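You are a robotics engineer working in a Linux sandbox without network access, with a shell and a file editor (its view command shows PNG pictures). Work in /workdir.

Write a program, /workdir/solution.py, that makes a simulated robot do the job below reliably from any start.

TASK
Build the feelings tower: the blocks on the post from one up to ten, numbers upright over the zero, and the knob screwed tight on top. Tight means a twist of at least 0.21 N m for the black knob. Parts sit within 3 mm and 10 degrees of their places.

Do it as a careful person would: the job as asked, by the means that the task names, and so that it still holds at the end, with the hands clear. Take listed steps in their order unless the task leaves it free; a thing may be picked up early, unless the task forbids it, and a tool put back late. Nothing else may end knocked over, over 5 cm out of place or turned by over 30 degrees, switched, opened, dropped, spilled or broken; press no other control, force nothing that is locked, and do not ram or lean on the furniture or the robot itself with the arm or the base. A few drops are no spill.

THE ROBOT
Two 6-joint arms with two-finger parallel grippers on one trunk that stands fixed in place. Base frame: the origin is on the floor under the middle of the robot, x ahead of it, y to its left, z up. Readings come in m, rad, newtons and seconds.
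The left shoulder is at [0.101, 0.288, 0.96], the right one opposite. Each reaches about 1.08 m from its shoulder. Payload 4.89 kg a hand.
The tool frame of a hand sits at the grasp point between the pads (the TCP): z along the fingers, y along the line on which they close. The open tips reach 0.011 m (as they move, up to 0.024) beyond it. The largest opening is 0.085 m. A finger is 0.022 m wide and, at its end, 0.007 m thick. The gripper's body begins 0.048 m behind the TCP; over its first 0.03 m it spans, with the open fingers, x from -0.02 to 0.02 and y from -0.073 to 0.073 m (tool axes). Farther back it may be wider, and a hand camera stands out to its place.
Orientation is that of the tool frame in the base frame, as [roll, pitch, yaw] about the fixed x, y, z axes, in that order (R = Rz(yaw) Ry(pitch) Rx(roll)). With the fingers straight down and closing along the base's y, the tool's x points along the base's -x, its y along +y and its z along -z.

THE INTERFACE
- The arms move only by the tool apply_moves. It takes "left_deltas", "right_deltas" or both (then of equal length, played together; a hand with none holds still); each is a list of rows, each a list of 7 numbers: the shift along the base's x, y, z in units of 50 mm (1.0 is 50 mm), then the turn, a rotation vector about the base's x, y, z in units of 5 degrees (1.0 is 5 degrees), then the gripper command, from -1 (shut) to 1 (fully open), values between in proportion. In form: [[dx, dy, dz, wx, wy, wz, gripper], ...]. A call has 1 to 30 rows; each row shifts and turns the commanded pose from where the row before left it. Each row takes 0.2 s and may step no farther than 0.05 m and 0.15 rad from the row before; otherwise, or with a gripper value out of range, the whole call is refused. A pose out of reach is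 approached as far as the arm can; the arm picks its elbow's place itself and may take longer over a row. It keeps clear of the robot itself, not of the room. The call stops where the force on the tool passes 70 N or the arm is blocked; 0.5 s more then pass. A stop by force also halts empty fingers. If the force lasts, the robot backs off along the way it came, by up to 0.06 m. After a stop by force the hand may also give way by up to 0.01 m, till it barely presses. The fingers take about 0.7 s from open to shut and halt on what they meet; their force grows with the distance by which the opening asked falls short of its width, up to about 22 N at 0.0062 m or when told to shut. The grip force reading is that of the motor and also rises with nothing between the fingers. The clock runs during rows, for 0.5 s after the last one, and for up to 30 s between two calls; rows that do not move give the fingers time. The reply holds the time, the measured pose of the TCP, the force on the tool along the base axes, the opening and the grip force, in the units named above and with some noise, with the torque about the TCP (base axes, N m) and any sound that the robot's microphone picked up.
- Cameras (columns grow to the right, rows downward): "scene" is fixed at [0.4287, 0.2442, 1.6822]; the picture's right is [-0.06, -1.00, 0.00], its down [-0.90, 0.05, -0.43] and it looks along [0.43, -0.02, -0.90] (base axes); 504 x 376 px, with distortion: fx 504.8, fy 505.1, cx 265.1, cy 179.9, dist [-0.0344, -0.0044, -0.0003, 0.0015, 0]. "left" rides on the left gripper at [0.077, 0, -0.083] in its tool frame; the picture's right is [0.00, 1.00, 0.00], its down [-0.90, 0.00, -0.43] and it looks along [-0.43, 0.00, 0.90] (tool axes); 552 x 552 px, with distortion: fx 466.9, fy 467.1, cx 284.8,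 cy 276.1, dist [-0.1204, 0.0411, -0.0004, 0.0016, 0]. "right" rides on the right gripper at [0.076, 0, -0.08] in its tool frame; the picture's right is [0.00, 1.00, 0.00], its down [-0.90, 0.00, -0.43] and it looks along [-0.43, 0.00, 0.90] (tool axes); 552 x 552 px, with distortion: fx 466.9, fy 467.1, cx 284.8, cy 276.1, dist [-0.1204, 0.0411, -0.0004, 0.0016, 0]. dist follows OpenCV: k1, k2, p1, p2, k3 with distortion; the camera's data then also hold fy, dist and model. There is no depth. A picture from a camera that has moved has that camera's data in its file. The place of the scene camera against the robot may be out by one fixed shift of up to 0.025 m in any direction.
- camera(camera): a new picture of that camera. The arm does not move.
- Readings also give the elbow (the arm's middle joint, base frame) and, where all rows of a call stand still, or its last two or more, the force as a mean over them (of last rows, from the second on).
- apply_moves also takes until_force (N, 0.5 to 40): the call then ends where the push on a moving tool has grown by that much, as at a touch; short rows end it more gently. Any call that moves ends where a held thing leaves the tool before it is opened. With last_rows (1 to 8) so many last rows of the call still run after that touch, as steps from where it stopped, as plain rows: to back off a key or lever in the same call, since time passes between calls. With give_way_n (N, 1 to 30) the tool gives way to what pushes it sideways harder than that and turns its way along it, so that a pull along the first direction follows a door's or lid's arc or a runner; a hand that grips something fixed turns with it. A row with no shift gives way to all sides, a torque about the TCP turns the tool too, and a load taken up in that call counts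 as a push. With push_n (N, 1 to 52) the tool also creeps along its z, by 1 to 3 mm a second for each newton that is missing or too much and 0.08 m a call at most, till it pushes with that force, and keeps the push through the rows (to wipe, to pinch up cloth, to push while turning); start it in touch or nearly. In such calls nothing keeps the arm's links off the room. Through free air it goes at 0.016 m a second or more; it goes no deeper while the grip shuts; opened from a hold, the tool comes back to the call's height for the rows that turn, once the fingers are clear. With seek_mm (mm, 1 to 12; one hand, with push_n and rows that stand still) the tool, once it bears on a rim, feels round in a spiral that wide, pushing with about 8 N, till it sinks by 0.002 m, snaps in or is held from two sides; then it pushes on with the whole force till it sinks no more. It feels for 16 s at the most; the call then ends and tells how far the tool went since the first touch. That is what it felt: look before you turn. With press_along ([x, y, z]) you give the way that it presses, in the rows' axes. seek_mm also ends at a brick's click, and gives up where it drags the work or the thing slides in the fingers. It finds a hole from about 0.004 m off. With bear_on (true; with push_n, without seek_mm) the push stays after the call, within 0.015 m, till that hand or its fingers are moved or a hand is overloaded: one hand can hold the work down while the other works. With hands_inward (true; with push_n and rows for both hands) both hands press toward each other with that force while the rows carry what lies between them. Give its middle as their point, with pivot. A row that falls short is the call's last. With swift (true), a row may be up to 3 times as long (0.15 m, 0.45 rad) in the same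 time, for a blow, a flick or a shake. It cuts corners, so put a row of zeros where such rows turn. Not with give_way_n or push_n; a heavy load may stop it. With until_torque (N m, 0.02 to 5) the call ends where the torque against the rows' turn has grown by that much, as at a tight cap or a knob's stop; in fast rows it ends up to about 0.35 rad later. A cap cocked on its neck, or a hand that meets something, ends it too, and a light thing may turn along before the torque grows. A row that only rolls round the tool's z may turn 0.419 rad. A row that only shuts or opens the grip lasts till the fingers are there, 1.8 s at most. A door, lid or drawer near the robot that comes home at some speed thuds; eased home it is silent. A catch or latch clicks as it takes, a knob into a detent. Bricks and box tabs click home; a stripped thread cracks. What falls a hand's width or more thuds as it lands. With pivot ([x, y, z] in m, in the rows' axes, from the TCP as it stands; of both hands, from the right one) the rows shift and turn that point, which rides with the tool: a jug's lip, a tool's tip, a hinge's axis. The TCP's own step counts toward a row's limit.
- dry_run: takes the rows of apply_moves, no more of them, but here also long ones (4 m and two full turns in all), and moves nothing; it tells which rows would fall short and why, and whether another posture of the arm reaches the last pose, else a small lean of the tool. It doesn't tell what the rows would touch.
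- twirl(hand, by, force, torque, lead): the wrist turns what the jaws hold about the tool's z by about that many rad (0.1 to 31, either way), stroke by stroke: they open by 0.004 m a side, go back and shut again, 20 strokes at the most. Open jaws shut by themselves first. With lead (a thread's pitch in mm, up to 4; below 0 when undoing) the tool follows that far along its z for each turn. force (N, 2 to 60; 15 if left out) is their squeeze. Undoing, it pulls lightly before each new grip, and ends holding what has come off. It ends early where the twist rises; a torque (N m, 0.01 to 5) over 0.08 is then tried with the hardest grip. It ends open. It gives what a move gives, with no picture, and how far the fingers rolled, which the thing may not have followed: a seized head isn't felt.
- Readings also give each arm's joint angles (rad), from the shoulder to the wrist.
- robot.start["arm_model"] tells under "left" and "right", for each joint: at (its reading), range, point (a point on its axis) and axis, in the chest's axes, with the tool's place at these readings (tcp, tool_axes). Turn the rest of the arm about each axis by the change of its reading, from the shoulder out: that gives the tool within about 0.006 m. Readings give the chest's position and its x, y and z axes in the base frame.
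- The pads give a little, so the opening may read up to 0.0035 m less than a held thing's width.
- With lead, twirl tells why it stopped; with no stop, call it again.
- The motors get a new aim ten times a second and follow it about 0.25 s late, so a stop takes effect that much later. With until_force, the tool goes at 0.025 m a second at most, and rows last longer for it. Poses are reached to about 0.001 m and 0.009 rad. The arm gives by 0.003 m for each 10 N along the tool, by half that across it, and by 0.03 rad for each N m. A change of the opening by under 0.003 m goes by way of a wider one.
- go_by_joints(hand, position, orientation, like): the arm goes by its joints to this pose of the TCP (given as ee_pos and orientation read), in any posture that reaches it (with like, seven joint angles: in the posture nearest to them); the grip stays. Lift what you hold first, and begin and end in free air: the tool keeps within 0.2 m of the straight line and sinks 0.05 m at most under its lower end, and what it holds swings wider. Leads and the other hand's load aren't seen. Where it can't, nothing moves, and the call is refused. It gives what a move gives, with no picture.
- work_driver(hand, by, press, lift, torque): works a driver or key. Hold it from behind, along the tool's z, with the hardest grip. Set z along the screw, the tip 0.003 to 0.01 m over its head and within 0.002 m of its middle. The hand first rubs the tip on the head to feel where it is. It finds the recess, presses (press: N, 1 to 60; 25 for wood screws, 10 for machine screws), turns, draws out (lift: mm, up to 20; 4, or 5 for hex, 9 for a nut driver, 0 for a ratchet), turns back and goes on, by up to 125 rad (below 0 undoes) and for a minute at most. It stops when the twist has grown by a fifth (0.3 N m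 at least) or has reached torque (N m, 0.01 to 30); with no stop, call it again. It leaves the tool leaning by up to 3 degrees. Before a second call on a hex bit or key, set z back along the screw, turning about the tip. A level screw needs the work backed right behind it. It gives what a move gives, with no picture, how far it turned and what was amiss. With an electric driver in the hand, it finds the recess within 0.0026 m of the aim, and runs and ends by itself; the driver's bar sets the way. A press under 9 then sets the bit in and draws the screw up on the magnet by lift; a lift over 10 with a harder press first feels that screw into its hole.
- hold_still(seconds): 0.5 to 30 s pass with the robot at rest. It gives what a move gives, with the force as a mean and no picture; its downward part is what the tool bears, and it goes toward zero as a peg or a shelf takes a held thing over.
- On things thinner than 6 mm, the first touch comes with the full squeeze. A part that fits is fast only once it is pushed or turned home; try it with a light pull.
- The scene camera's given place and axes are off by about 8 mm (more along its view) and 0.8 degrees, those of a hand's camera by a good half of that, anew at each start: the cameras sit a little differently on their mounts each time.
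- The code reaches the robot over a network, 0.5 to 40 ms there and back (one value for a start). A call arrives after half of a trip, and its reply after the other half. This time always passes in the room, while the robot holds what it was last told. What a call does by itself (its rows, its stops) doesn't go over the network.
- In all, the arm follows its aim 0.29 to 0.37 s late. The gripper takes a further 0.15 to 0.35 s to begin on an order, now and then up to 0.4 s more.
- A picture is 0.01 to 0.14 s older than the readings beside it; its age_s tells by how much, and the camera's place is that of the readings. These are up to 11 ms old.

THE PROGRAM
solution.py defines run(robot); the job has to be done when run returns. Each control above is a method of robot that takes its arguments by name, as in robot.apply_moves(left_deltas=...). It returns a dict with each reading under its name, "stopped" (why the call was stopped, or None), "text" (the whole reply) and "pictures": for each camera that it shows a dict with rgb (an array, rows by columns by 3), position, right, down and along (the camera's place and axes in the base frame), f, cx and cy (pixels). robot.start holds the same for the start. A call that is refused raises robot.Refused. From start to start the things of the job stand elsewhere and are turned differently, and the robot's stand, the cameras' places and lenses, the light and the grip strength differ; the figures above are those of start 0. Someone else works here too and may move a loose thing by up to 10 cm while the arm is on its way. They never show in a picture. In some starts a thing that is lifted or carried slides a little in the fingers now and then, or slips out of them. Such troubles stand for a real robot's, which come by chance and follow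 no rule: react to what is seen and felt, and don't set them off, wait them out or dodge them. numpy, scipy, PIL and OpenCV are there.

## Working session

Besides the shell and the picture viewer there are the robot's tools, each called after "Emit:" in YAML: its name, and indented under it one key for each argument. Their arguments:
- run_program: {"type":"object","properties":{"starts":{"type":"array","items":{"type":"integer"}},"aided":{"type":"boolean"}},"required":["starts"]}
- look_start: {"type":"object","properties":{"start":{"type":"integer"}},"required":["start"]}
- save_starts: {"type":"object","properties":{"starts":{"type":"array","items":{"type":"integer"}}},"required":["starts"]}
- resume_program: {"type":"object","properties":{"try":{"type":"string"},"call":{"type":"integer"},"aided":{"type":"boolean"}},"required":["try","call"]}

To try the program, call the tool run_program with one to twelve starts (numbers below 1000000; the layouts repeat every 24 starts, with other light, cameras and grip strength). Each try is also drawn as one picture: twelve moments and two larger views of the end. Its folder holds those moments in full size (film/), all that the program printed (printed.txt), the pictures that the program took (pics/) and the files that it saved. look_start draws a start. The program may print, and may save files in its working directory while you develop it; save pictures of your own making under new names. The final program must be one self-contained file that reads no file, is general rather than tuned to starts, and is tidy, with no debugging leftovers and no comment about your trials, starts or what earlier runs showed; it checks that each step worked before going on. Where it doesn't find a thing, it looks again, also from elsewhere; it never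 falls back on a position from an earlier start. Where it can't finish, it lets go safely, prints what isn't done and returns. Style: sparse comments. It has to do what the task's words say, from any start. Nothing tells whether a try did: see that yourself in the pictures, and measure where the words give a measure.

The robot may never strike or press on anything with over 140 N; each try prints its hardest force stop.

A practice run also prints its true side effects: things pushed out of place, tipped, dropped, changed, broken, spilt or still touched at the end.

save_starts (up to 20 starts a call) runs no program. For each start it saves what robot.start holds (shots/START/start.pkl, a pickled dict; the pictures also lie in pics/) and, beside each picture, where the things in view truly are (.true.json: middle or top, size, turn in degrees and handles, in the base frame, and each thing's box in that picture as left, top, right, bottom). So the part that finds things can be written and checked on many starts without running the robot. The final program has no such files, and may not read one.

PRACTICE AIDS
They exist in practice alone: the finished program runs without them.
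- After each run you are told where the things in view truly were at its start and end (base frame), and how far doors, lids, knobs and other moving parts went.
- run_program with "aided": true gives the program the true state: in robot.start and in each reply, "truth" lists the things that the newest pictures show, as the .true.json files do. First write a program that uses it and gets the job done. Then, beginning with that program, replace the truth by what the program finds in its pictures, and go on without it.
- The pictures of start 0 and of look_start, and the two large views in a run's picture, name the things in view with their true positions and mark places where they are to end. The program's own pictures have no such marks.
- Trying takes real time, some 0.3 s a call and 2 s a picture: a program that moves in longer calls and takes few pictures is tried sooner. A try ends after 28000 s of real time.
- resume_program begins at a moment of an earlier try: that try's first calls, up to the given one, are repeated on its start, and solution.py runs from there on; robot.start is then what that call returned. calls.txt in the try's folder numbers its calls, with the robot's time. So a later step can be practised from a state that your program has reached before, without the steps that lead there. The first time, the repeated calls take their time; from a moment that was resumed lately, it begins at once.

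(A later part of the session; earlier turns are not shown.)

View /workdir/v/all2.png

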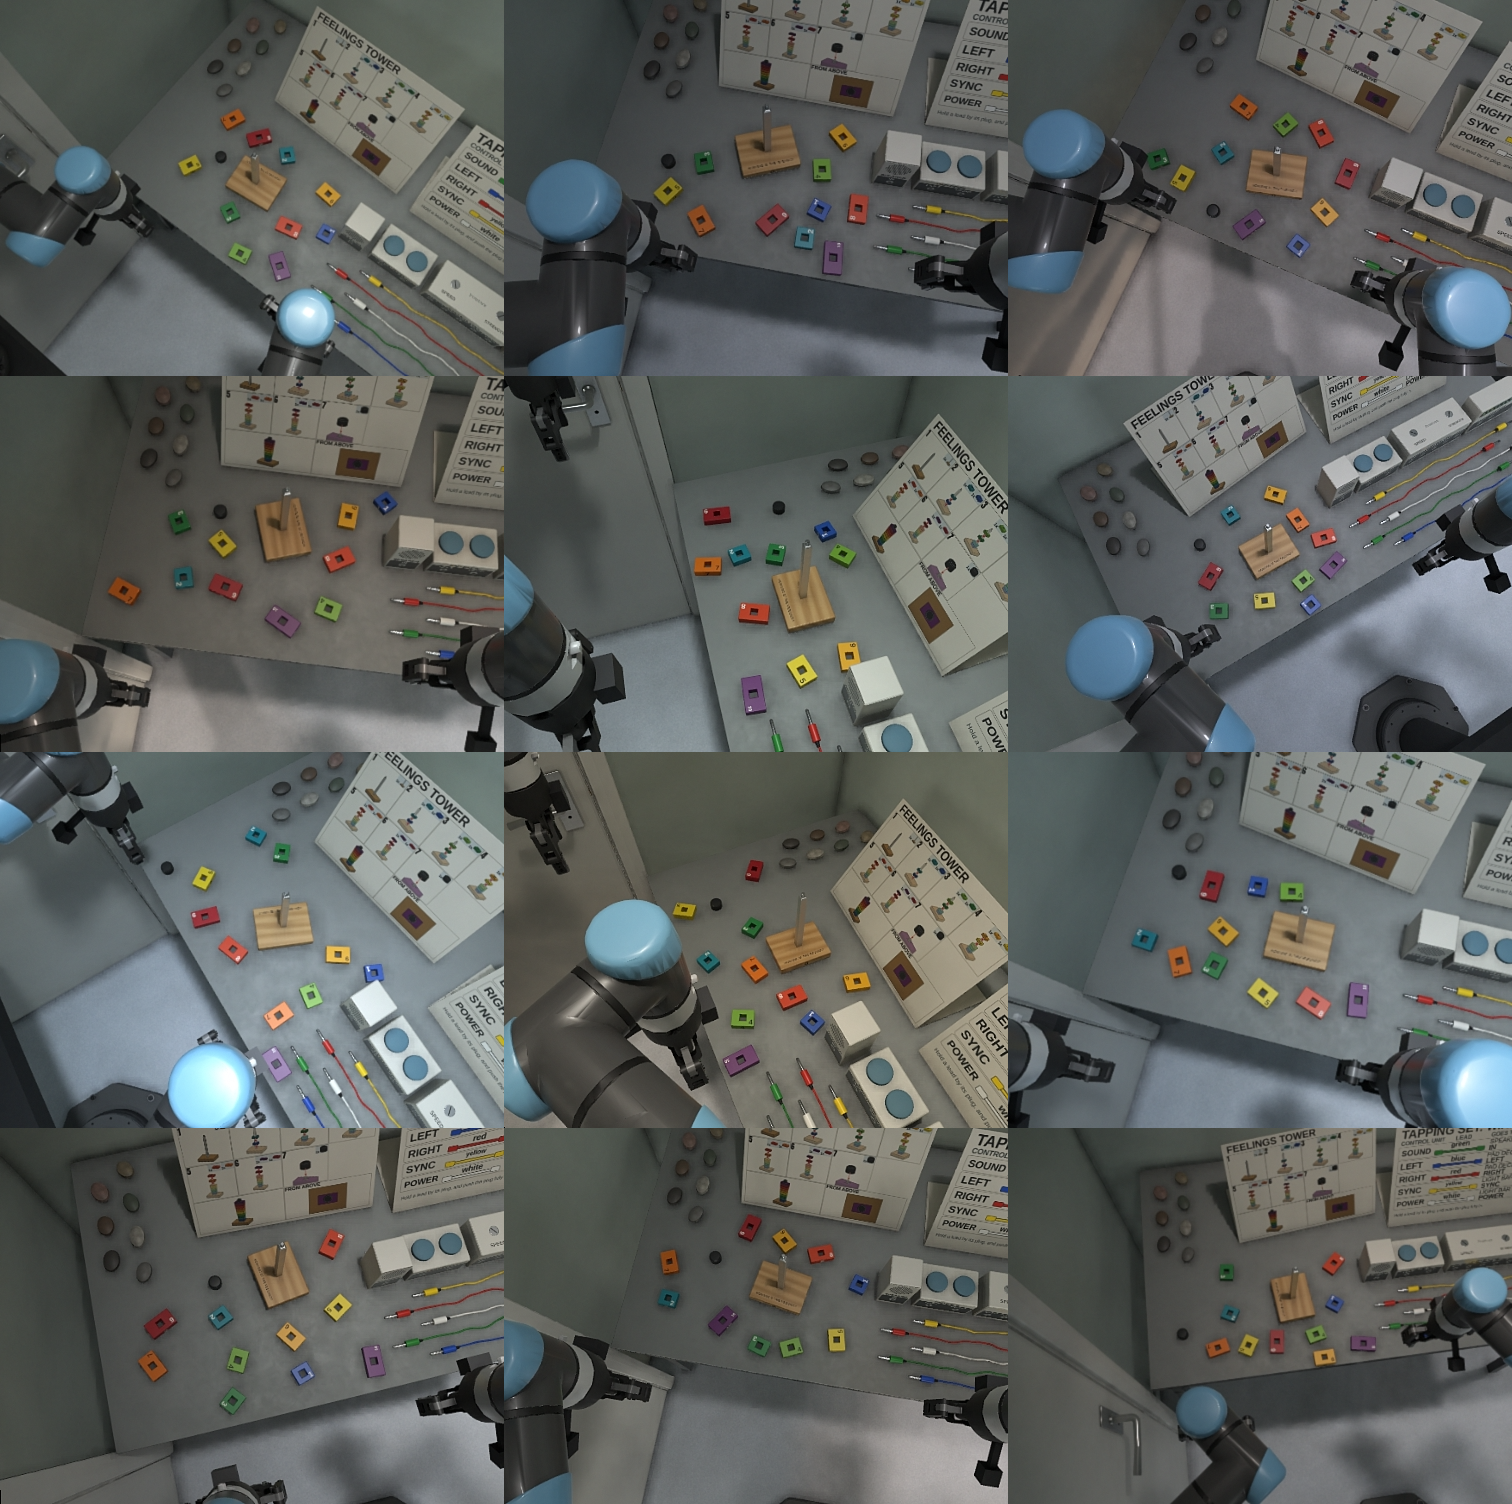

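View /workdir/runs/002_start1/pics/000_scene.png

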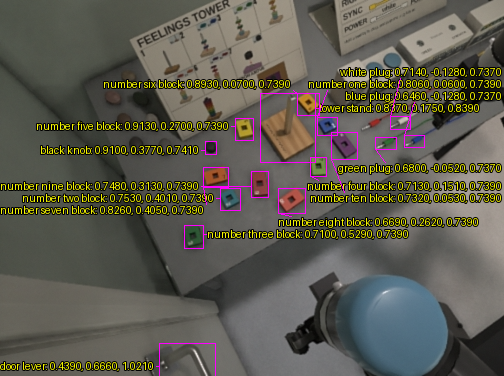

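```bash
cd /workdir; python3 -c "
import cv2,numpy as np
a=cv2.imread('shots/17/pics/000_left.png');b=cv2.imread('shots/8/pics/000_left.png')
cv2.imwrite('v/a.png',cv2.resize(np.hstack([a,b]),None,fx=1.6,fy=1.6,interpolation=cv2.INTER_CUBIC))
"; ls -R runs | head
```

```text
runs:
002_start1

runs/002_start1:
pics

runs/002_start1/pics:
000_left.json
000_left.png
000_right.json
```

View /workdir/v/a.png

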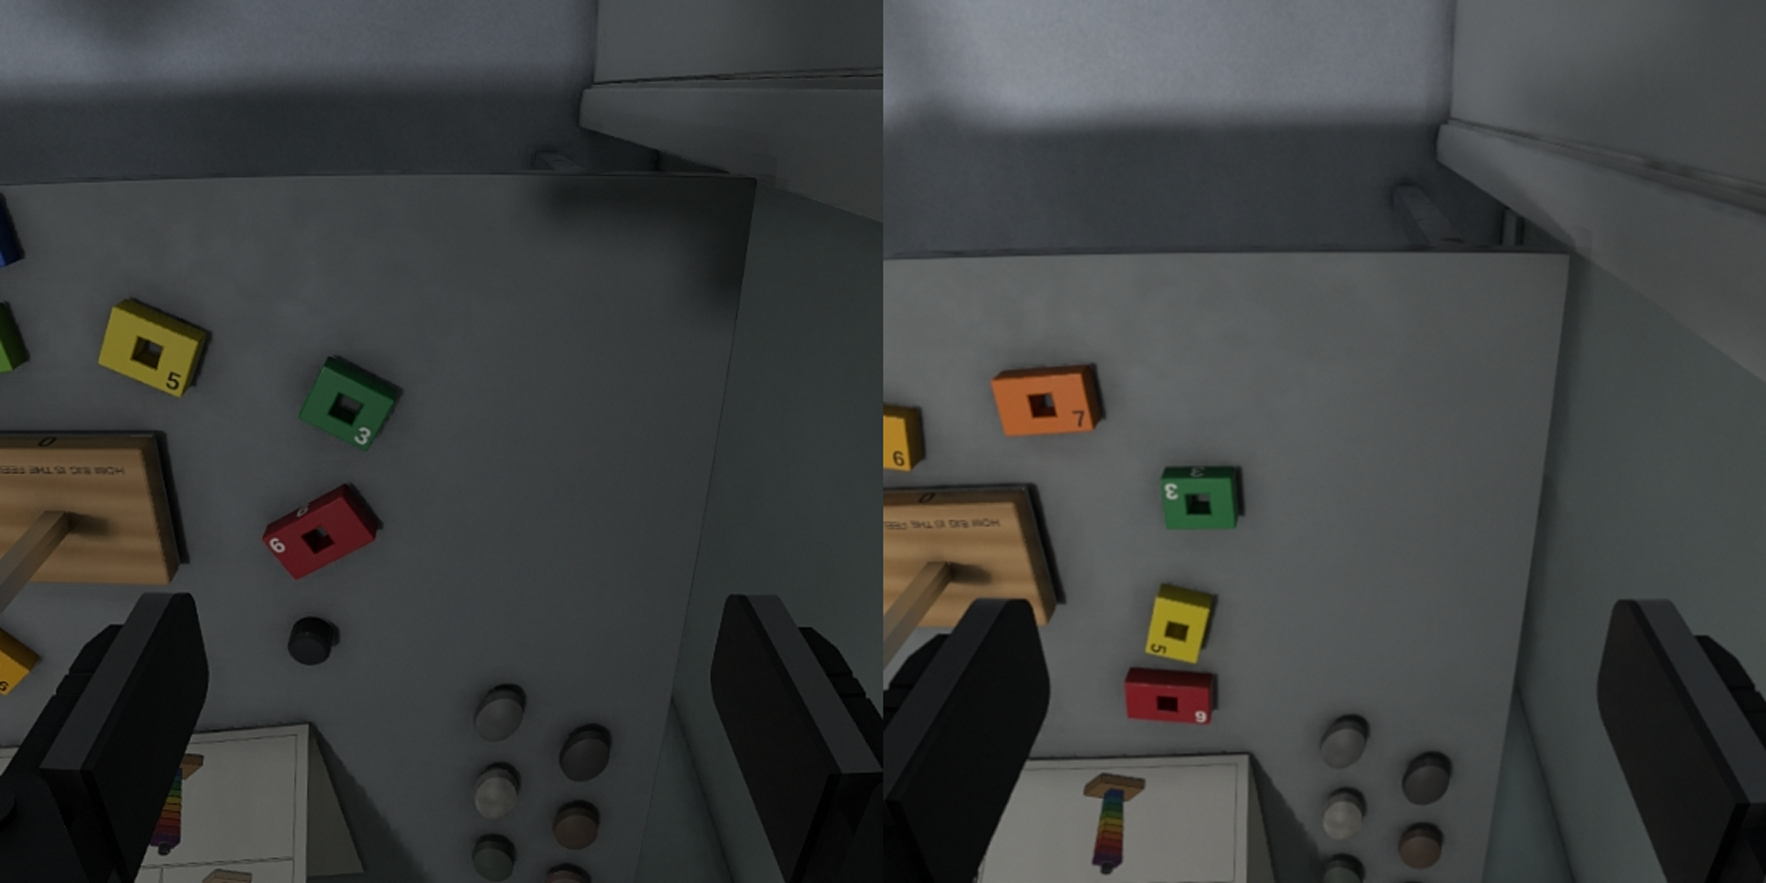

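```bash
mkdir -p /workdir/dev; cd /workdir; cat > dev/base.py <<'EOF'
import numpy as np, pickle, time
from scipy.spatial.transform import Rotation as Rot
def rz(a): return Rot.from_rotvec([0,0,a]).as_matrix()
def tool(az,tilt):
    """fingers lean toward azimuth az by tilt; camera on the near (under) side"""
    return rz(np.radians(az))@Rot.from_rotvec([0,-np.radians(tilt),0]).as_matrix()@np.diag([-1.,1,-1])
class B:
    def __init__(s,robot):
        s.r=robot; s.last=dict(robot.start); s.g={'left':1.,'right':1.}; s.log=[]
    def up(s,o):
        s.last.update(o); return o
    def pose(s,h):
        return np.array(s.last[h+'_ee_pos']),Rot.from_euler('xyz',s.last[h+'_orientation']).as_matrix()
    def move(s,h,p,R=None,g=None,step=0.03,**kw):
        p0,R0=s.pose(h)
        if R is None:R=R0
        if g is not None:s.g[h]=g
        d=np.array(p)-p0; w=Rot.from_matrix(R@R0.T).as_rotvec()
        n=int(max(1,np.ceil(np.linalg.norm(d)/step),np.ceil(np.linalg.norm(w)/0.12)))
        rows=[list(d/n/0.05)+list(w/n/np.radians(5))+[s.g[h]]]*n
        for i in range(0,n,30):
            o=s.up(s.r.apply_moves(**{h+'_deltas':rows[i:i+30]},**kw))
            if o['stopped']: print('stopped',o['stopped']);break
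        p1,R1=s.pose(h)
        print(h,'move',np.round(p,4),'err mm',np.round((p1-p)*1e3,2),'deg',np.round(np.degrees(Rot.from_matrix(R1@R.T).as_rotvec()),2),'F',o[h+'_force'],'w',o[h+'_grip_width'],'pics',list(o.get('pictures',{})),'t',o['time_s'])
        return o
    def grip(s,h,g):
        s.g[h]=g
        o=s.up(s.r.apply_moves(**{h+'_deltas':[[0]*6+[g]]}))
        print('grip',g,o[h+'_grip_width'],o[h+'_grasp_force'],o['time_s'])
        return o
    def pic(s,c,tag=''):
        o=s.up(s.r.camera(camera=c)); s.log.append((tag,c,o,dict(s.last,pictures=None))); return o
    def save(s,n='log.pkl'):
        pickle.dump(s.log,open(n,'wb'))
EOF
cat > dev/e1.py <<'EOF'
def run(robot):
    b=B(robot)
    print([m for m in dir(robot) if not m.startswith('_')])
    T={t['name']:t for t in robot.start['truth']} if isinstance(robot.start['truth'],list) else robot.start['truth']
    print(T)
    st=np.array([0.808,0.182])
    o=b.move('left',[0.6,0.3,1.05],tool(0,0)); print(o['text']); print(o.keys())
    o=b.pic('left'); print(o['text']); print(o.keys())
    b.move('left',[st[0],st[1],0.99],tool(0,0)); b.pic('left','top0')
    b.move('left',[st[0],st[1],0.97],tool(-7,0)); b.pic('left','top1')
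    b.move('left',[st[0],st[1],0.97],tool(-7,30)); b.pic('left','top2');b.pic('scene')
    b.move('left',[st[0],st[1],0.98],tool(-7,47)); b.pic('left','top3')
    b.move('left',[st[0],st[1],1.0],tool(-7,47))
    b.move('left',[0.9,0.25,1.0],tool(0,35)); b.pic('left','sheet')
    b.move('left',[0.7,0.33,1.0],tool(0,0))
    b.move('left',[0.706,0.332,0.80],tool(0,0)); b.pic('left','five')
    b.move('left',[0.706,0.332,1.0],tool(0,0))
    b.move('left',[0.6,0.25,1.0],tool(0,0))
    b.move('right',[0.6,-0.05,1.10],tool(90,55)); b.pic('right','side_open')
    b.grip('left',-0.1); b.pic('right','side_38'); b.pic('left','38')
    b.grip('left',-1); b.pic('right','side_0'); b.pic('left','0')
    b.grip('left',-0.1)
    b.move('left',[0.6,0.25,1.0],tool(90,0));b.pic('right','back38')
    b.grip('left',1); b.pic('right','backopen')
    b.move('left',[0.6,0.25,1.0],tool(0,0))
    b.move('left',[0.6,0.25,1.0],tool(-90,0));b.pic('right','frontopen')
    o=robot.dry_run(left_deltas=[[10,-5,-5,0,0,0,1]]); print(o)
    o=robot.hold_still(seconds=1); print(o['text'])
    b.save()
EOF
cat dev/base.py dev/e1.py > solution.py
```

```text
(no output)
```

Emit:
run_program:
  starts: [0]
  aided: true

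```text
start 0: the program ran to its end; ended at 43 s after 37 calls; force stops 0; side effects: none; picture: runs/004_start0/film.png
truly, at the start (base frame, m): tower stand middle [0.808, 0.182, 0.839], turned -97.0 degrees; number one block middle [0.936, 0.284, 0.739], turned -110.0 degrees; number two block middle [0.872, 0.45, 0.739], turned 70.0 degrees; number three block middle [0.701, 0.428, 0.739], turned -34.0 degrees; number four block middle [0.649, 0.096, 0.739], turned -75.0 degrees; number five block middle [0.706, 0.332, 0.739], turned -66.0 degrees; number six block middle [0.891, 0.042, 0.739], turned 107.0 degrees; number seven block middle [0.685, 0.229, 0.739], turned 22.0 degrees; number eight block middle [0.784, 0.011, 0.739], turned 96.0 degrees; number nine block middle [0.825, 0.334, 0.739], turned 129.0 degrees; number ten block middle [0.718, -0.011, 0.739], turned -87.0 degrees; black knob middle [0.918, 0.11, 0.741], turned 51.0 degrees; blue plug middle [0.646, -0.178, 0.737], turned 0.0 degrees; green plug middle [0.68, -0.102, 0.737], turned 0.0 degrees; white plug middle [0.714, -0.178, 0.737], turned 0.0 degrees; red plug middle [0.748, -0.102, 0.737], turned 0.0 degrees
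truly, at the end (base frame, m): tower stand middle [0.808, 0.182, 0.839], turned -97.0 degrees; number one block middle [0.936, 0.284, 0.739], turned -110.0 degrees; number two block middle [0.872, 0.45, 0.739], turned 70.0 degrees; number three block middle [0.701, 0.428, 0.739], turned -34.0 degrees; number four block middle [0.649, 0.096, 0.739], turned -75.0 degrees; number five block middle [0.706, 0.332, 0.739], turned -66.0 degrees; number six block middle [0.891, 0.042, 0.739], turned 107.0 degrees; number seven block middle [0.685, 0.229, 0.739], turned 22.0 degrees; number eight block middle [0.784, 0.011, 0.739], turned 96.0 degrees; number nine block middle [0.825, 0.334, 0.739], turned 129.0 degrees; number ten block middle [0.718, -0.011, 0.739], turned -87.0 degrees; black knob middle [0.918, 0.11, 0.741], turned 51.0 degrees; green plug middle [0.68, -0.102, 0.737], turned 0.0 degrees; blue plug middle [0.646, -0.178, 0.737], turned 0.0 degrees; red plug middle [0.748, -0.102, 0.737], turned 0.0 degrees; door lever middle [0.439, 0.616, 1.021], turned to -0.0 degrees (shut 0.0, open 40.0)
truly, parts that move: door lever turns from 0 (shut) to 40 (open) degrees: -0 at the start, -0 to -0 on the way, -0 at the end
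t': 0, 'foot_top_z': [0.73, 0.748]}, {'name': 'number five block', 'centre': [0.706, 0.332, 0.739], 'size': [0.052, 0.038, 0.018], 'yaw': -66.0, 'tilt': 0, 'foot_top_z': [0.73, 0.748]}, {'name': 'number six block', 'centre': [0.891, 0.042, 0.739], 'size': [0.055, 0.038, 0.018], 'yaw': 107.0, 'tilt': 0, 'foot_top_z': [0.73, 0.748]}, {'name': 'number seven block', 'centre': [0.685, 0.229, 0.739], 'size': [0.058, 0.038, 0.018], 'yaw': 22.0, 'tilt': 0, 'foot_top_z': [0.73, 0.748]}, {'name': 'number eight block', 'centre': [0.784, 0.011, 0.739], 'size': [0.061, 0.038, 0.018], 'yaw': 96.0, 'tilt': 0, 'foot_top_z': [0.73, 0.748]}, {'name': 'number nine block', 'centre': [0.825, 0.334, 0.739], 'size': [0.064, 0.038, 0.018], 'yaw': 129.0, 'tilt': 0, 'foot_top_z': [0.73, 0.748]}, {'name': 'number ten block', 'centre': [0.718, -0.011, 0.739], 'size': [0.067, 0.038, 0.018], 'yaw': -87.0, 'tilt': 0, 'foot_top_z': [0.73, 0.748]}, {'name': 'green plug', 'centre': [0.68, -0.102, 0.737], 'size': [0.015, 0.015, 0.07], 'yaw': 0.0, 'tilt': 90, 'foot_top_z': [0.729, 0.746]}, {'name': 'blue plug', 'centre': [0.646, -0.178, 0.737], 'size': [0.015, 0.015, 0.07], 'yaw': 0.0, 'tilt': 90, 'foot_top_z': [0.729, 0.746]}, {'name': 'red plug', 'centre': [0.748, -0.102, 0.737], 'size': [0.015, 0.015, 0.07], 'yaw': 0.0, 'tilt': 90, 'foot_top_z': [0.729, 0.746]}, {'name': 'door lever', 'centre': [0.439, 0.616, 1.021], 'handles': [[0.408, 0.538, 1.022]], 'moves': 'turns', 'axis': [0.0, -1.0, 0.0], 'pivot': [0.478, 0.596, 1.02], 'now': -0.0, 'shut_open': [0.0, 40.0]}, {'name': 'white plug', 'centre': [0.714, -0.178, 0.737], 'size': [0.015, 0.015, 0.07], 'yaw': 0.0, 'tilt': 90, 'foot_top_z': [0.729, 0.746]}], 'pictures': {}}
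time_s: 43.0
left_ee_pos: [0.5988, 0.2488, 1.0004]
left_orientation: [3.142, 0.007, 1.571]
left_force: [0.3, 0.0, -0.4]
left_mean force: [-0.17, 0.24, -0.09]
left_moment: [0.0, -0.01, -0.02]
left_grip_width: 0.0847
left_grasp_force: 0.0
left_joint angles: [0.066, 0.19, 0.0, 1.731, 1.922, 1.564, -1.504]
left_elbow: [0.1397, 0.4071, 1.3756]
right_ee_pos: [0.5997, -0.0496, 1.1005]
right_orientation: [3.14, 0.963, -1.571]
right_force: [-0.5, -0.8, 0.4]
right_mean force: [-0.04, 0.23, -0.33]
right_moment: [0.01, 0.0, -0.01]
right_grip_width: 0.0851
right_grasp_force: 0.1
right_joint angles: [0.068, 0.208, 0.0, 1.747, 2.053, 0.611, -1.45]
right_elbow: [0.1479, -0.4075, 1.376]
chest position: [0.0002, 0.0001, 0.96]
chest axes: [[1.0, 0.0, 0.0], [0.0, 1.0, 0.0], [0.0, 0.0, 1.0]]
```

```bash
cd /workdir; ls runs/004_start0 runs/004_start0/pics; cut -c1-260 runs/004_start0/printed.txt | grep -v "^{" | grep -v "^left_\|^right_\|^chest" | head -70; grep "^{'stopped" runs/004_start0/printed.txt | cut -c1-900; head -5 runs/004_start0/calls.txt | cut -c1-200
```

```text
runs/004_start0:
calls.txt
film
film.png
log.pkl
pics
printed.txt
solution.py

runs/004_start0/pics:
000_left.json
000_left.png
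000_right.json
000_right.png
000_scene.json
000_scene.png
002_left.json
002_left.png
005_left.json
005_left.png
007_left.json
007_left.png
009_left.json
009_left.png
010_scene.json
010_scene.png
012_left.json
012_left.png
015_left.json
015_left.png
019_left.json
019_left.png
024_right.json
024_right.png
027_right.json
027_right.png
028_left.json
028_left.png
030_right.json
030_right.png
031_left.json
031_left.png
035_right.json
035_right.png
037_right.json
037_right.png
041_right.json
041_right.png
['Refused', 'start']
left move [0.6  0.3  1.05] err mm [-0.2 -0.3 -0.5] deg [-0.02  0.   -0.09] F [0.6, 0.4, -0.1] w 0.0853 pics [] t 2.6
time_s: 2.6
left joints allow a turn about the tool's z of: [2.967, -2.967]
dict_keys(['stopped', 'text', 'time_s', 'left_ee_pos', 'left_orientation', 'left_force', 'left_moment', 'left_grip_width', 'left_grasp_force', 'left_joint angles', 'left_elbow', 'right_ee_pos', 'right_orientation', 'right_force', 'right_moment', 'right_grip_wi
taken
dict_keys(['stopped', 'text', 'taken', 'truth', 'pictures'])
left move [0.808 0.182 0.99 ] err mm [-1.2  0.   1.1] deg [ 0.09  0.11 -0.09] F [-0.4, 0.3, 0.0] w 0.0853 pics [] t 5.1
left move [0.808 0.182 0.97 ] err mm [ 0.4  0.3 -0.2] deg [0.04 0.11 0.21] F [-0.5, 0.6, 0.3] w 0.0853 pics [] t 7.1
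left move [0.808 0.182 0.97 ] err mm [ 0.4  0.1 -0.4] deg [-0.1  -0.18  0.16] F [0.0, -0.3, -0.3] w 0.0853 pics [] t 8.8
left move [0.808 0.182 0.98 ] err mm [0.4 0.2 0.2] deg [ 0.05 -0.1  -0.24] F [0.6, -0.1, -0.3] w 0.0853 pics [] t 10.1
left move [0.808 0.182 1.   ] err mm [-0.6  0.2  0.4] deg [ 0.05 -0.1  -0.24] F [-0.3, 1.0, 1.0] w 0.0853 pics [] t 11.0
left move [0.9  0.25 1.  ] err mm [0.7 0.2 0.3] deg [0.02 0.22 0.33] F [-0.5, -0.5, -0.5] w 0.0853 pics [] t 12.6
left move [0.7  0.33 1.  ] err mm [ 0.3 -2.4 -1.4] deg [ 0.09 -0.17  0.09] F [-0.6, 0.3, -1.2] w 0.0853 pics [] t 14.9
left move [0.706 0.332 0.8  ] err mm [-0.6  2.8  1.2] deg [0.09 0.   0.09] F [0.5, 0.6, -0.7] w 0.0853 pics [] t 17.0
left move [0.706 0.332 1.   ] err mm [ 0.4  0.  -0.9] deg [-0.21  0.   -0.21] F [-0.5, -0.2, -0.6] w 0.0853 pics [] t 19.0
left move [0.6  0.25 1.  ] err mm [-1.2 -0.9 -1.8] deg [-0.09 -0.11 -0.21] F [0.7, -0.4, -0.7] w 0.0853 pics [] t 20.7
right move [ 0.6  -0.05  1.1 ] err mm [-0.4  0.5  0.6] deg [ 0.18 -0.05  0.14] F [-1.1, 0.1, 0.5] w 0.0851 pics [] t 24.3
grip -0.1 0.038 0.0 26.0
grip -1 0.0 17.4 27.5
grip -0.1 0.038 0.0 29.4
left move [0.6  0.25 1.  ] err mm [1.4 0.1 1.5] deg [-0.29  0.21 -0.07] F [-0.1, 0.3, 0.5] w 0.038 pics [] t 32.9
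grip 1 0.0847 0.1 34.5
left move [0.6  0.25 1.  ] err mm [-0.4  1.2  0.3] deg [-0.21  0.   -0.09] F [0.8, -0.2, -0.1] w 0.0847 pics [] t 38.0
left move [0.6  0.25 1.  ] err mm [-1.4 -0.9  0.3] deg [-0.4   0.02 -0.1 ] F [0.4, 0.1, 0.0] w 0.0847 pics [] t 41.5
time_s: 43.0
{'stopped': None, 'text': 'left hand would fall short: row 1 (row 1: joint 3 at its end (1 is at the shoulder); short by 0.221 m and 0.0 rad; no clear posture reaches the last pose from here)', 'left hand would fall short': 'row 1 (row 1: joint 3 at its end (1 is at the shoulder); short by 0.221 m and 0.0 rad; no clear posture reaches the last pose from here)', 'truth': [{'name': 'tower stand', 'centre': [0.808, 0.182, 0.839], 'size': [0.13, 0.1, 0.218], 'yaw': -97.0, 'tilt': 0, 'foot_top_z': [0.73, 0.948]}, {'name': 'number one block', 'centre': [0.936, 0.284, 0.739], 'size': [0.04, 0.038, 0.018], 'yaw': -110.0, 'tilt': 0, 'foot_top_z': [0.73, 0.748]}, {'name': 'number two block', 'centre': [0.872, 0.45, 0.739], 'size': [0.043, 0.038, 0.018], 'yaw': 70.0, 'tilt': 0, 'foot_top_z': [0.73, 0.748]}, {'name': 'number three block', 'centre': [0.701, 0.428, 0.739], 'size': [0.046, 0.038, 0.018
1 2.6 s apply_moves
2 2.7 s camera
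3 5.1 s apply_moves
4 5.2 s camera
5 7.1 s apply_moves
```

```bash
cd /workdir; cat > dev/mont.py <<'EOF'
import sys,cv2,numpy as np
# usage: mont.py out cols scale file[:x0,y0,x1,y1] ...
out,cols,sc=sys.argv[1],int(sys.argv[2]),float(sys.argv[3])
ims=[]
for a in sys.argv[4:]:
    f,_,c=a.partition(':'); im=cv2.imread(f)
    if c:
        x0,y0,x1,y1=map(int,c.split(',')); im=im[y0:y1,x0:x1]
    ims.append(cv2.resize(im,None,fx=sc,fy=sc,interpolation=cv2.INTER_CUBIC if sc>1 else cv2.INTER_AREA))
h=max(i.shape[0] for i in ims);w=max(i.shape[1] for i in ims)
ims=[cv2.copyMakeBorder(i,0,h-i.shape[0],0,w-i.shape[1],cv2.BORDER_CONSTANT) for i in ims]
while len(ims)%cols: ims.append(np.zeros_like(ims[0]))
cv2.imwrite(out,np.vstack([np.hstack(ims[i:i+cols]) for i in range(0,len(ims),cols)]))
EOF
P=runs/004_start0/pics; python3 dev/mont.py v/a.png 3 1 $P/005_left.png $P/007_left.png $P/009_left.png $P/012_left.png $P/015_left.png $P/019_left.png;  python3 dev/mont.py v/b.png 3 1 $P/024_right.png $P/027_right.png $P/030_right.png $P/035_right.png $P/037_right.png $P/041_right.png
```

```text
(no output)
```

View /workdir/v/a.png

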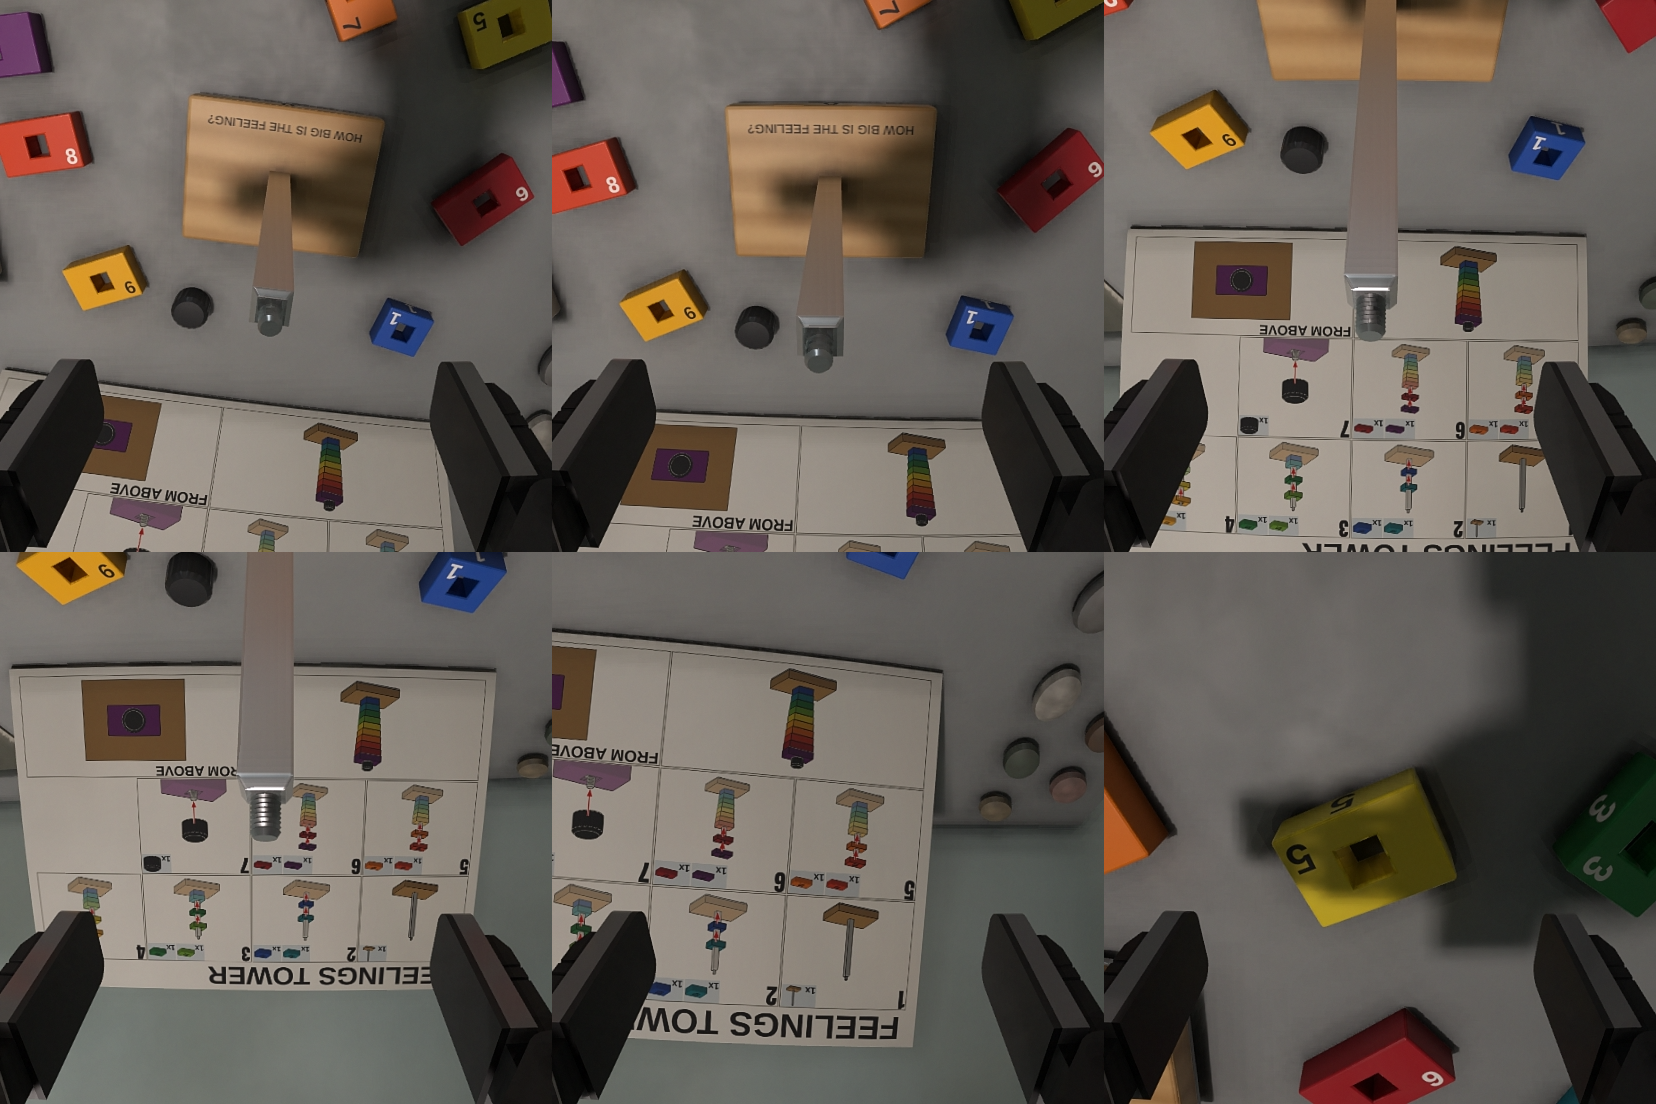

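View /workdir/v/b.png

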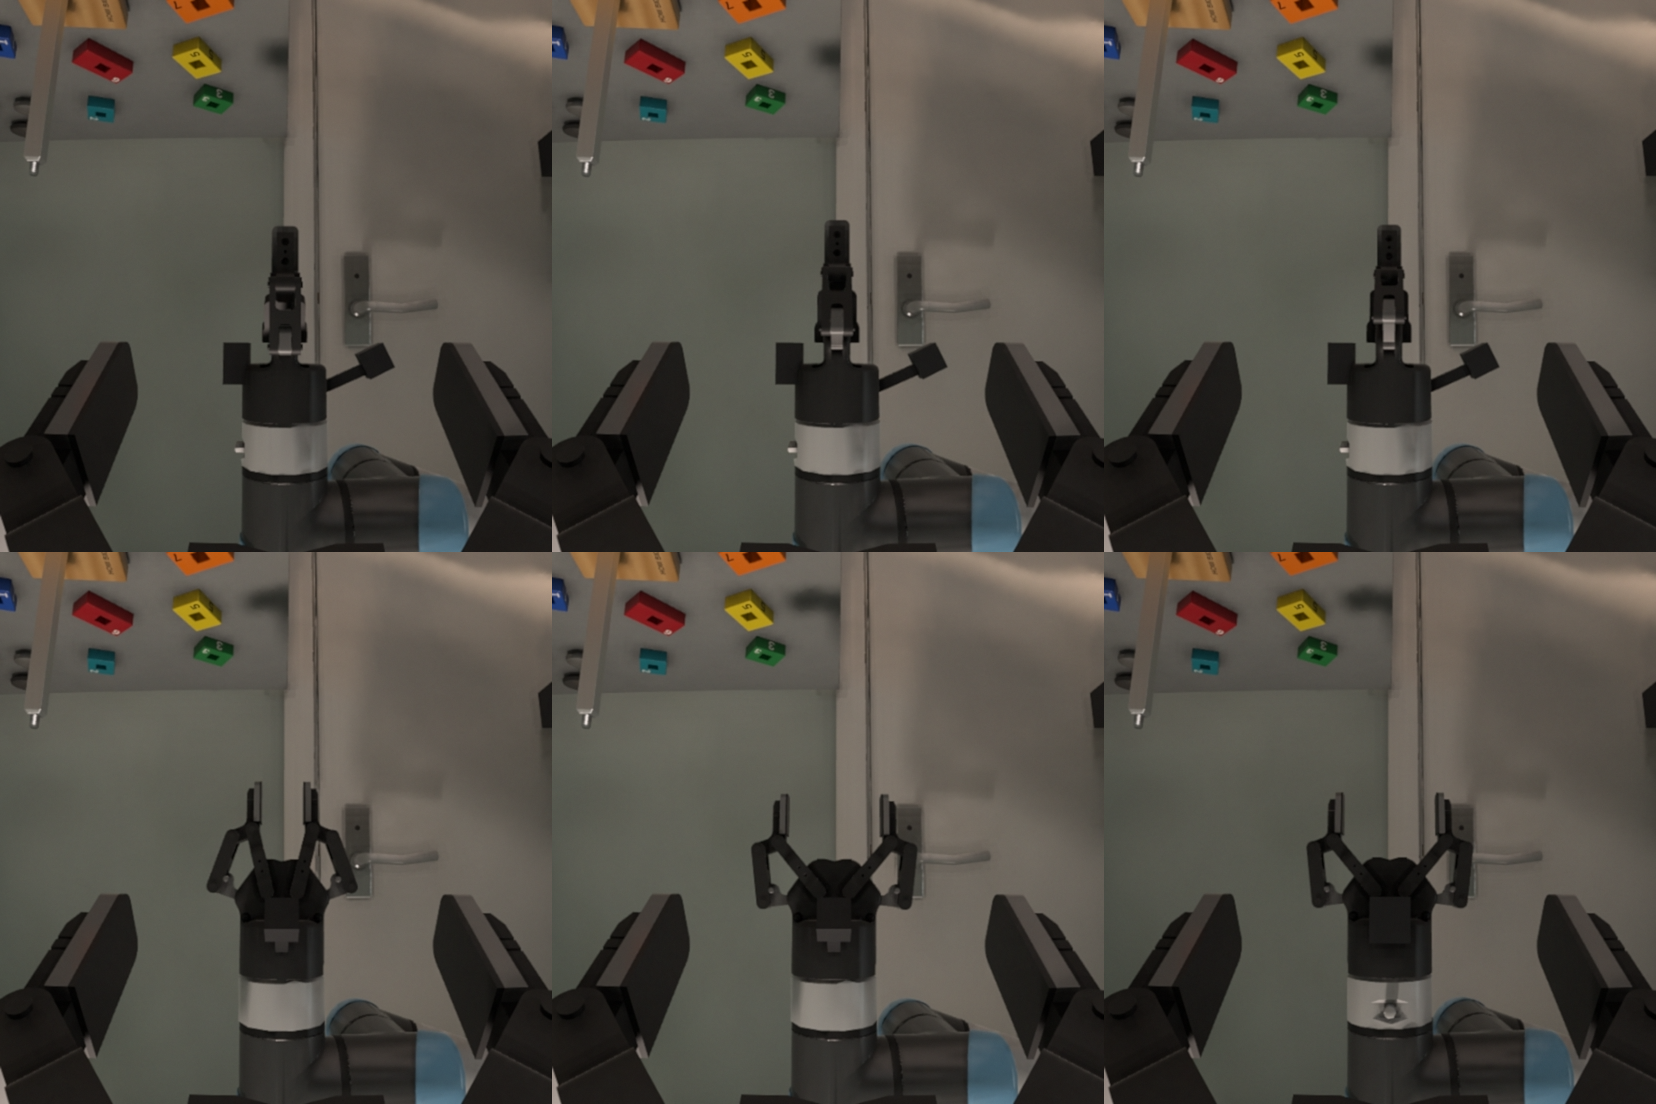

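```bash
cd /workdir; cat > dev/m1.py <<'EOF'
import pickle,numpy as np,cv2,sys
sys.path.insert(0,'dev')
from scipy.spatial.transform import Rotation as Rot
L=pickle.load(open('runs/004_start0/log.pkl','rb'))
D={t:(o['pictures'][c],l) for t,c,o,l in L}
def proj(P,pic):
    R=np.array([pic['right'],pic['down'],pic['along']]);q=(P-pic['position'])@R.T
    x,y=q[...,0]/q[...,2],q[...,1]/q[...,2];k1,k2,p1,p2,k3=pic['dist'];r=x*x+y*y;s=1+k1*r+k2*r*r
    return np.stack([pic['f']*(x*s+2*p1*x*y+p2*(r+2*x*x))+pic['cx'],pic['fy']*(y*s+p1*(r+2*y*y)+2*p2*x*y)+pic['cy']],-1)
def ortho(pic,o,u,v,ur,vr,res,grid):
    U,V=np.meshgrid(np.arange(*ur,res),np.arange(*vr,res))
    px=proj(o+U[...,None]*u+V[...,None]*v,pic).astype(np.float32)
    im=cv2.remap(pic['rgb'][...,::-1].copy(),px[...,0],px[...,1],cv2.INTER_CUBIC)
    im=(255*(im/255.)**0.6).astype(np.uint8)
    for a in np.arange(np.ceil(ur[0]/grid)*grid,ur[1],grid):
        x=int(round((a-ur[0])/res)); im[::4,min(x,im.shape[1]-1)]=(0,255,0); cv2.putText(im,f'{a*1e3:.0f}',(x+2,12),0,0.4,(0,255,255))
    for a in np.arange(np.ceil(vr[0]/grid)*grid,vr[1],grid):
        y=int(round((a-vr[0])/res)); im[min(y,im.shape[0]-1),::4]=(0,255,0); cv2.putText(im,f'{a*1e3:.0f}',(2,y-2),0,0.4,(0,255,255))
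    return im
if __name__=='__main__':
    out=[]
    for t,ax in [('side_38',0),('back38',1),('frontopen',1)]:
        pic,l=D[t];p=np.array(l['left_ee_pos']);R=Rot.from_euler('xyz',l['left_orientation']).as_matrix()
        out.append(ortho(pic,p,R[:,ax],R[:,2],(-0.11,0.11),(-0.26,0.04),0.0004,0.02))
    cv2.imwrite('v/a.png',np.hstack(out))
    pic,l=D['top3'];a=np.radians(-7)
    u=np.array([-np.sin(a),np.cos(a),0]);n=np.array([np.cos(a),np.sin(a),0])
    o1=ortho(pic,np.array([0.808,0.182,0.93])-0.006*n,u,np.array([0,0,-1.]),(-0.015,0.015),(-0.03,0.02),0.00007,0.005)
    o2=ortho(pic,np.array([0.808,0.182,0.93]),u,np.array([0,0,-1.]),(-0.015,0.015),(-0.03,0.02),0.00007,0.005)
    pic,l=D['five'];a=np.radians(-66);u=np.array([np.cos(a),np.sin(a),0]);v=np.array([np.sin(a),-np.cos(a),0])
    o3=ortho(pic,np.array([0.706,0.332,0.748]),u,v,(-0.035,0.035),(-0.03,0.0343),0.00009,0.005)
    cv2.imwrite('v/b.png',np.hstack([o1,o2,o3[:o1.shape[0]]]))
    for t,(pic,l) in D.items():
        h='left' if t in('top0','top1','top2','top3','five','sheet') else None
        if h:
            p=np.array(l['left_ee_pos']);R=Rot.from_euler('xyz',l['left_orientation']).as_matrix()
            print(t,np.round(R.T@(pic['position']-p),4),np.round(R.T@pic['along'],4),np.round(R.T@pic['right'],4),pic['age_s'])
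EOF
python3 dev/m1.py
```

```text
top0 [ 0.0767 -0.0004 -0.083 ] [-4.308e-01 -2.000e-04  9.024e-01] [3.e-04 1.e+00 2.e-04] 0.067
top1 [ 0.0767 -0.0002 -0.0833] [-0.4313  0.      0.9022] [6.0000e-04 1.0001e+00 3.0000e-04] 0.072
top2 [ 0.0766  0.0002 -0.0832] [-4.308e-01 -9.000e-04  9.024e-01] [-8.e-04  1.e+00  6.e-04] 0.074
top3 [ 0.0766 -0.     -0.083 ] [-4.302e-01 -1.000e-04  9.027e-01] [-2.e-04  1.e+00  1.e-04] 0.062
sheet [ 0.0768  0.0001 -0.0835] [-0.4313 -0.001   0.9022] [-8.e-04  1.e+00  8.e-04] 0.078
five [ 0.0765 -0.0002 -0.0835] [-4.296e-01  7.000e-04  9.030e-01] [ 7.e-04  1.e+00 -5.e-04] 0.065
```

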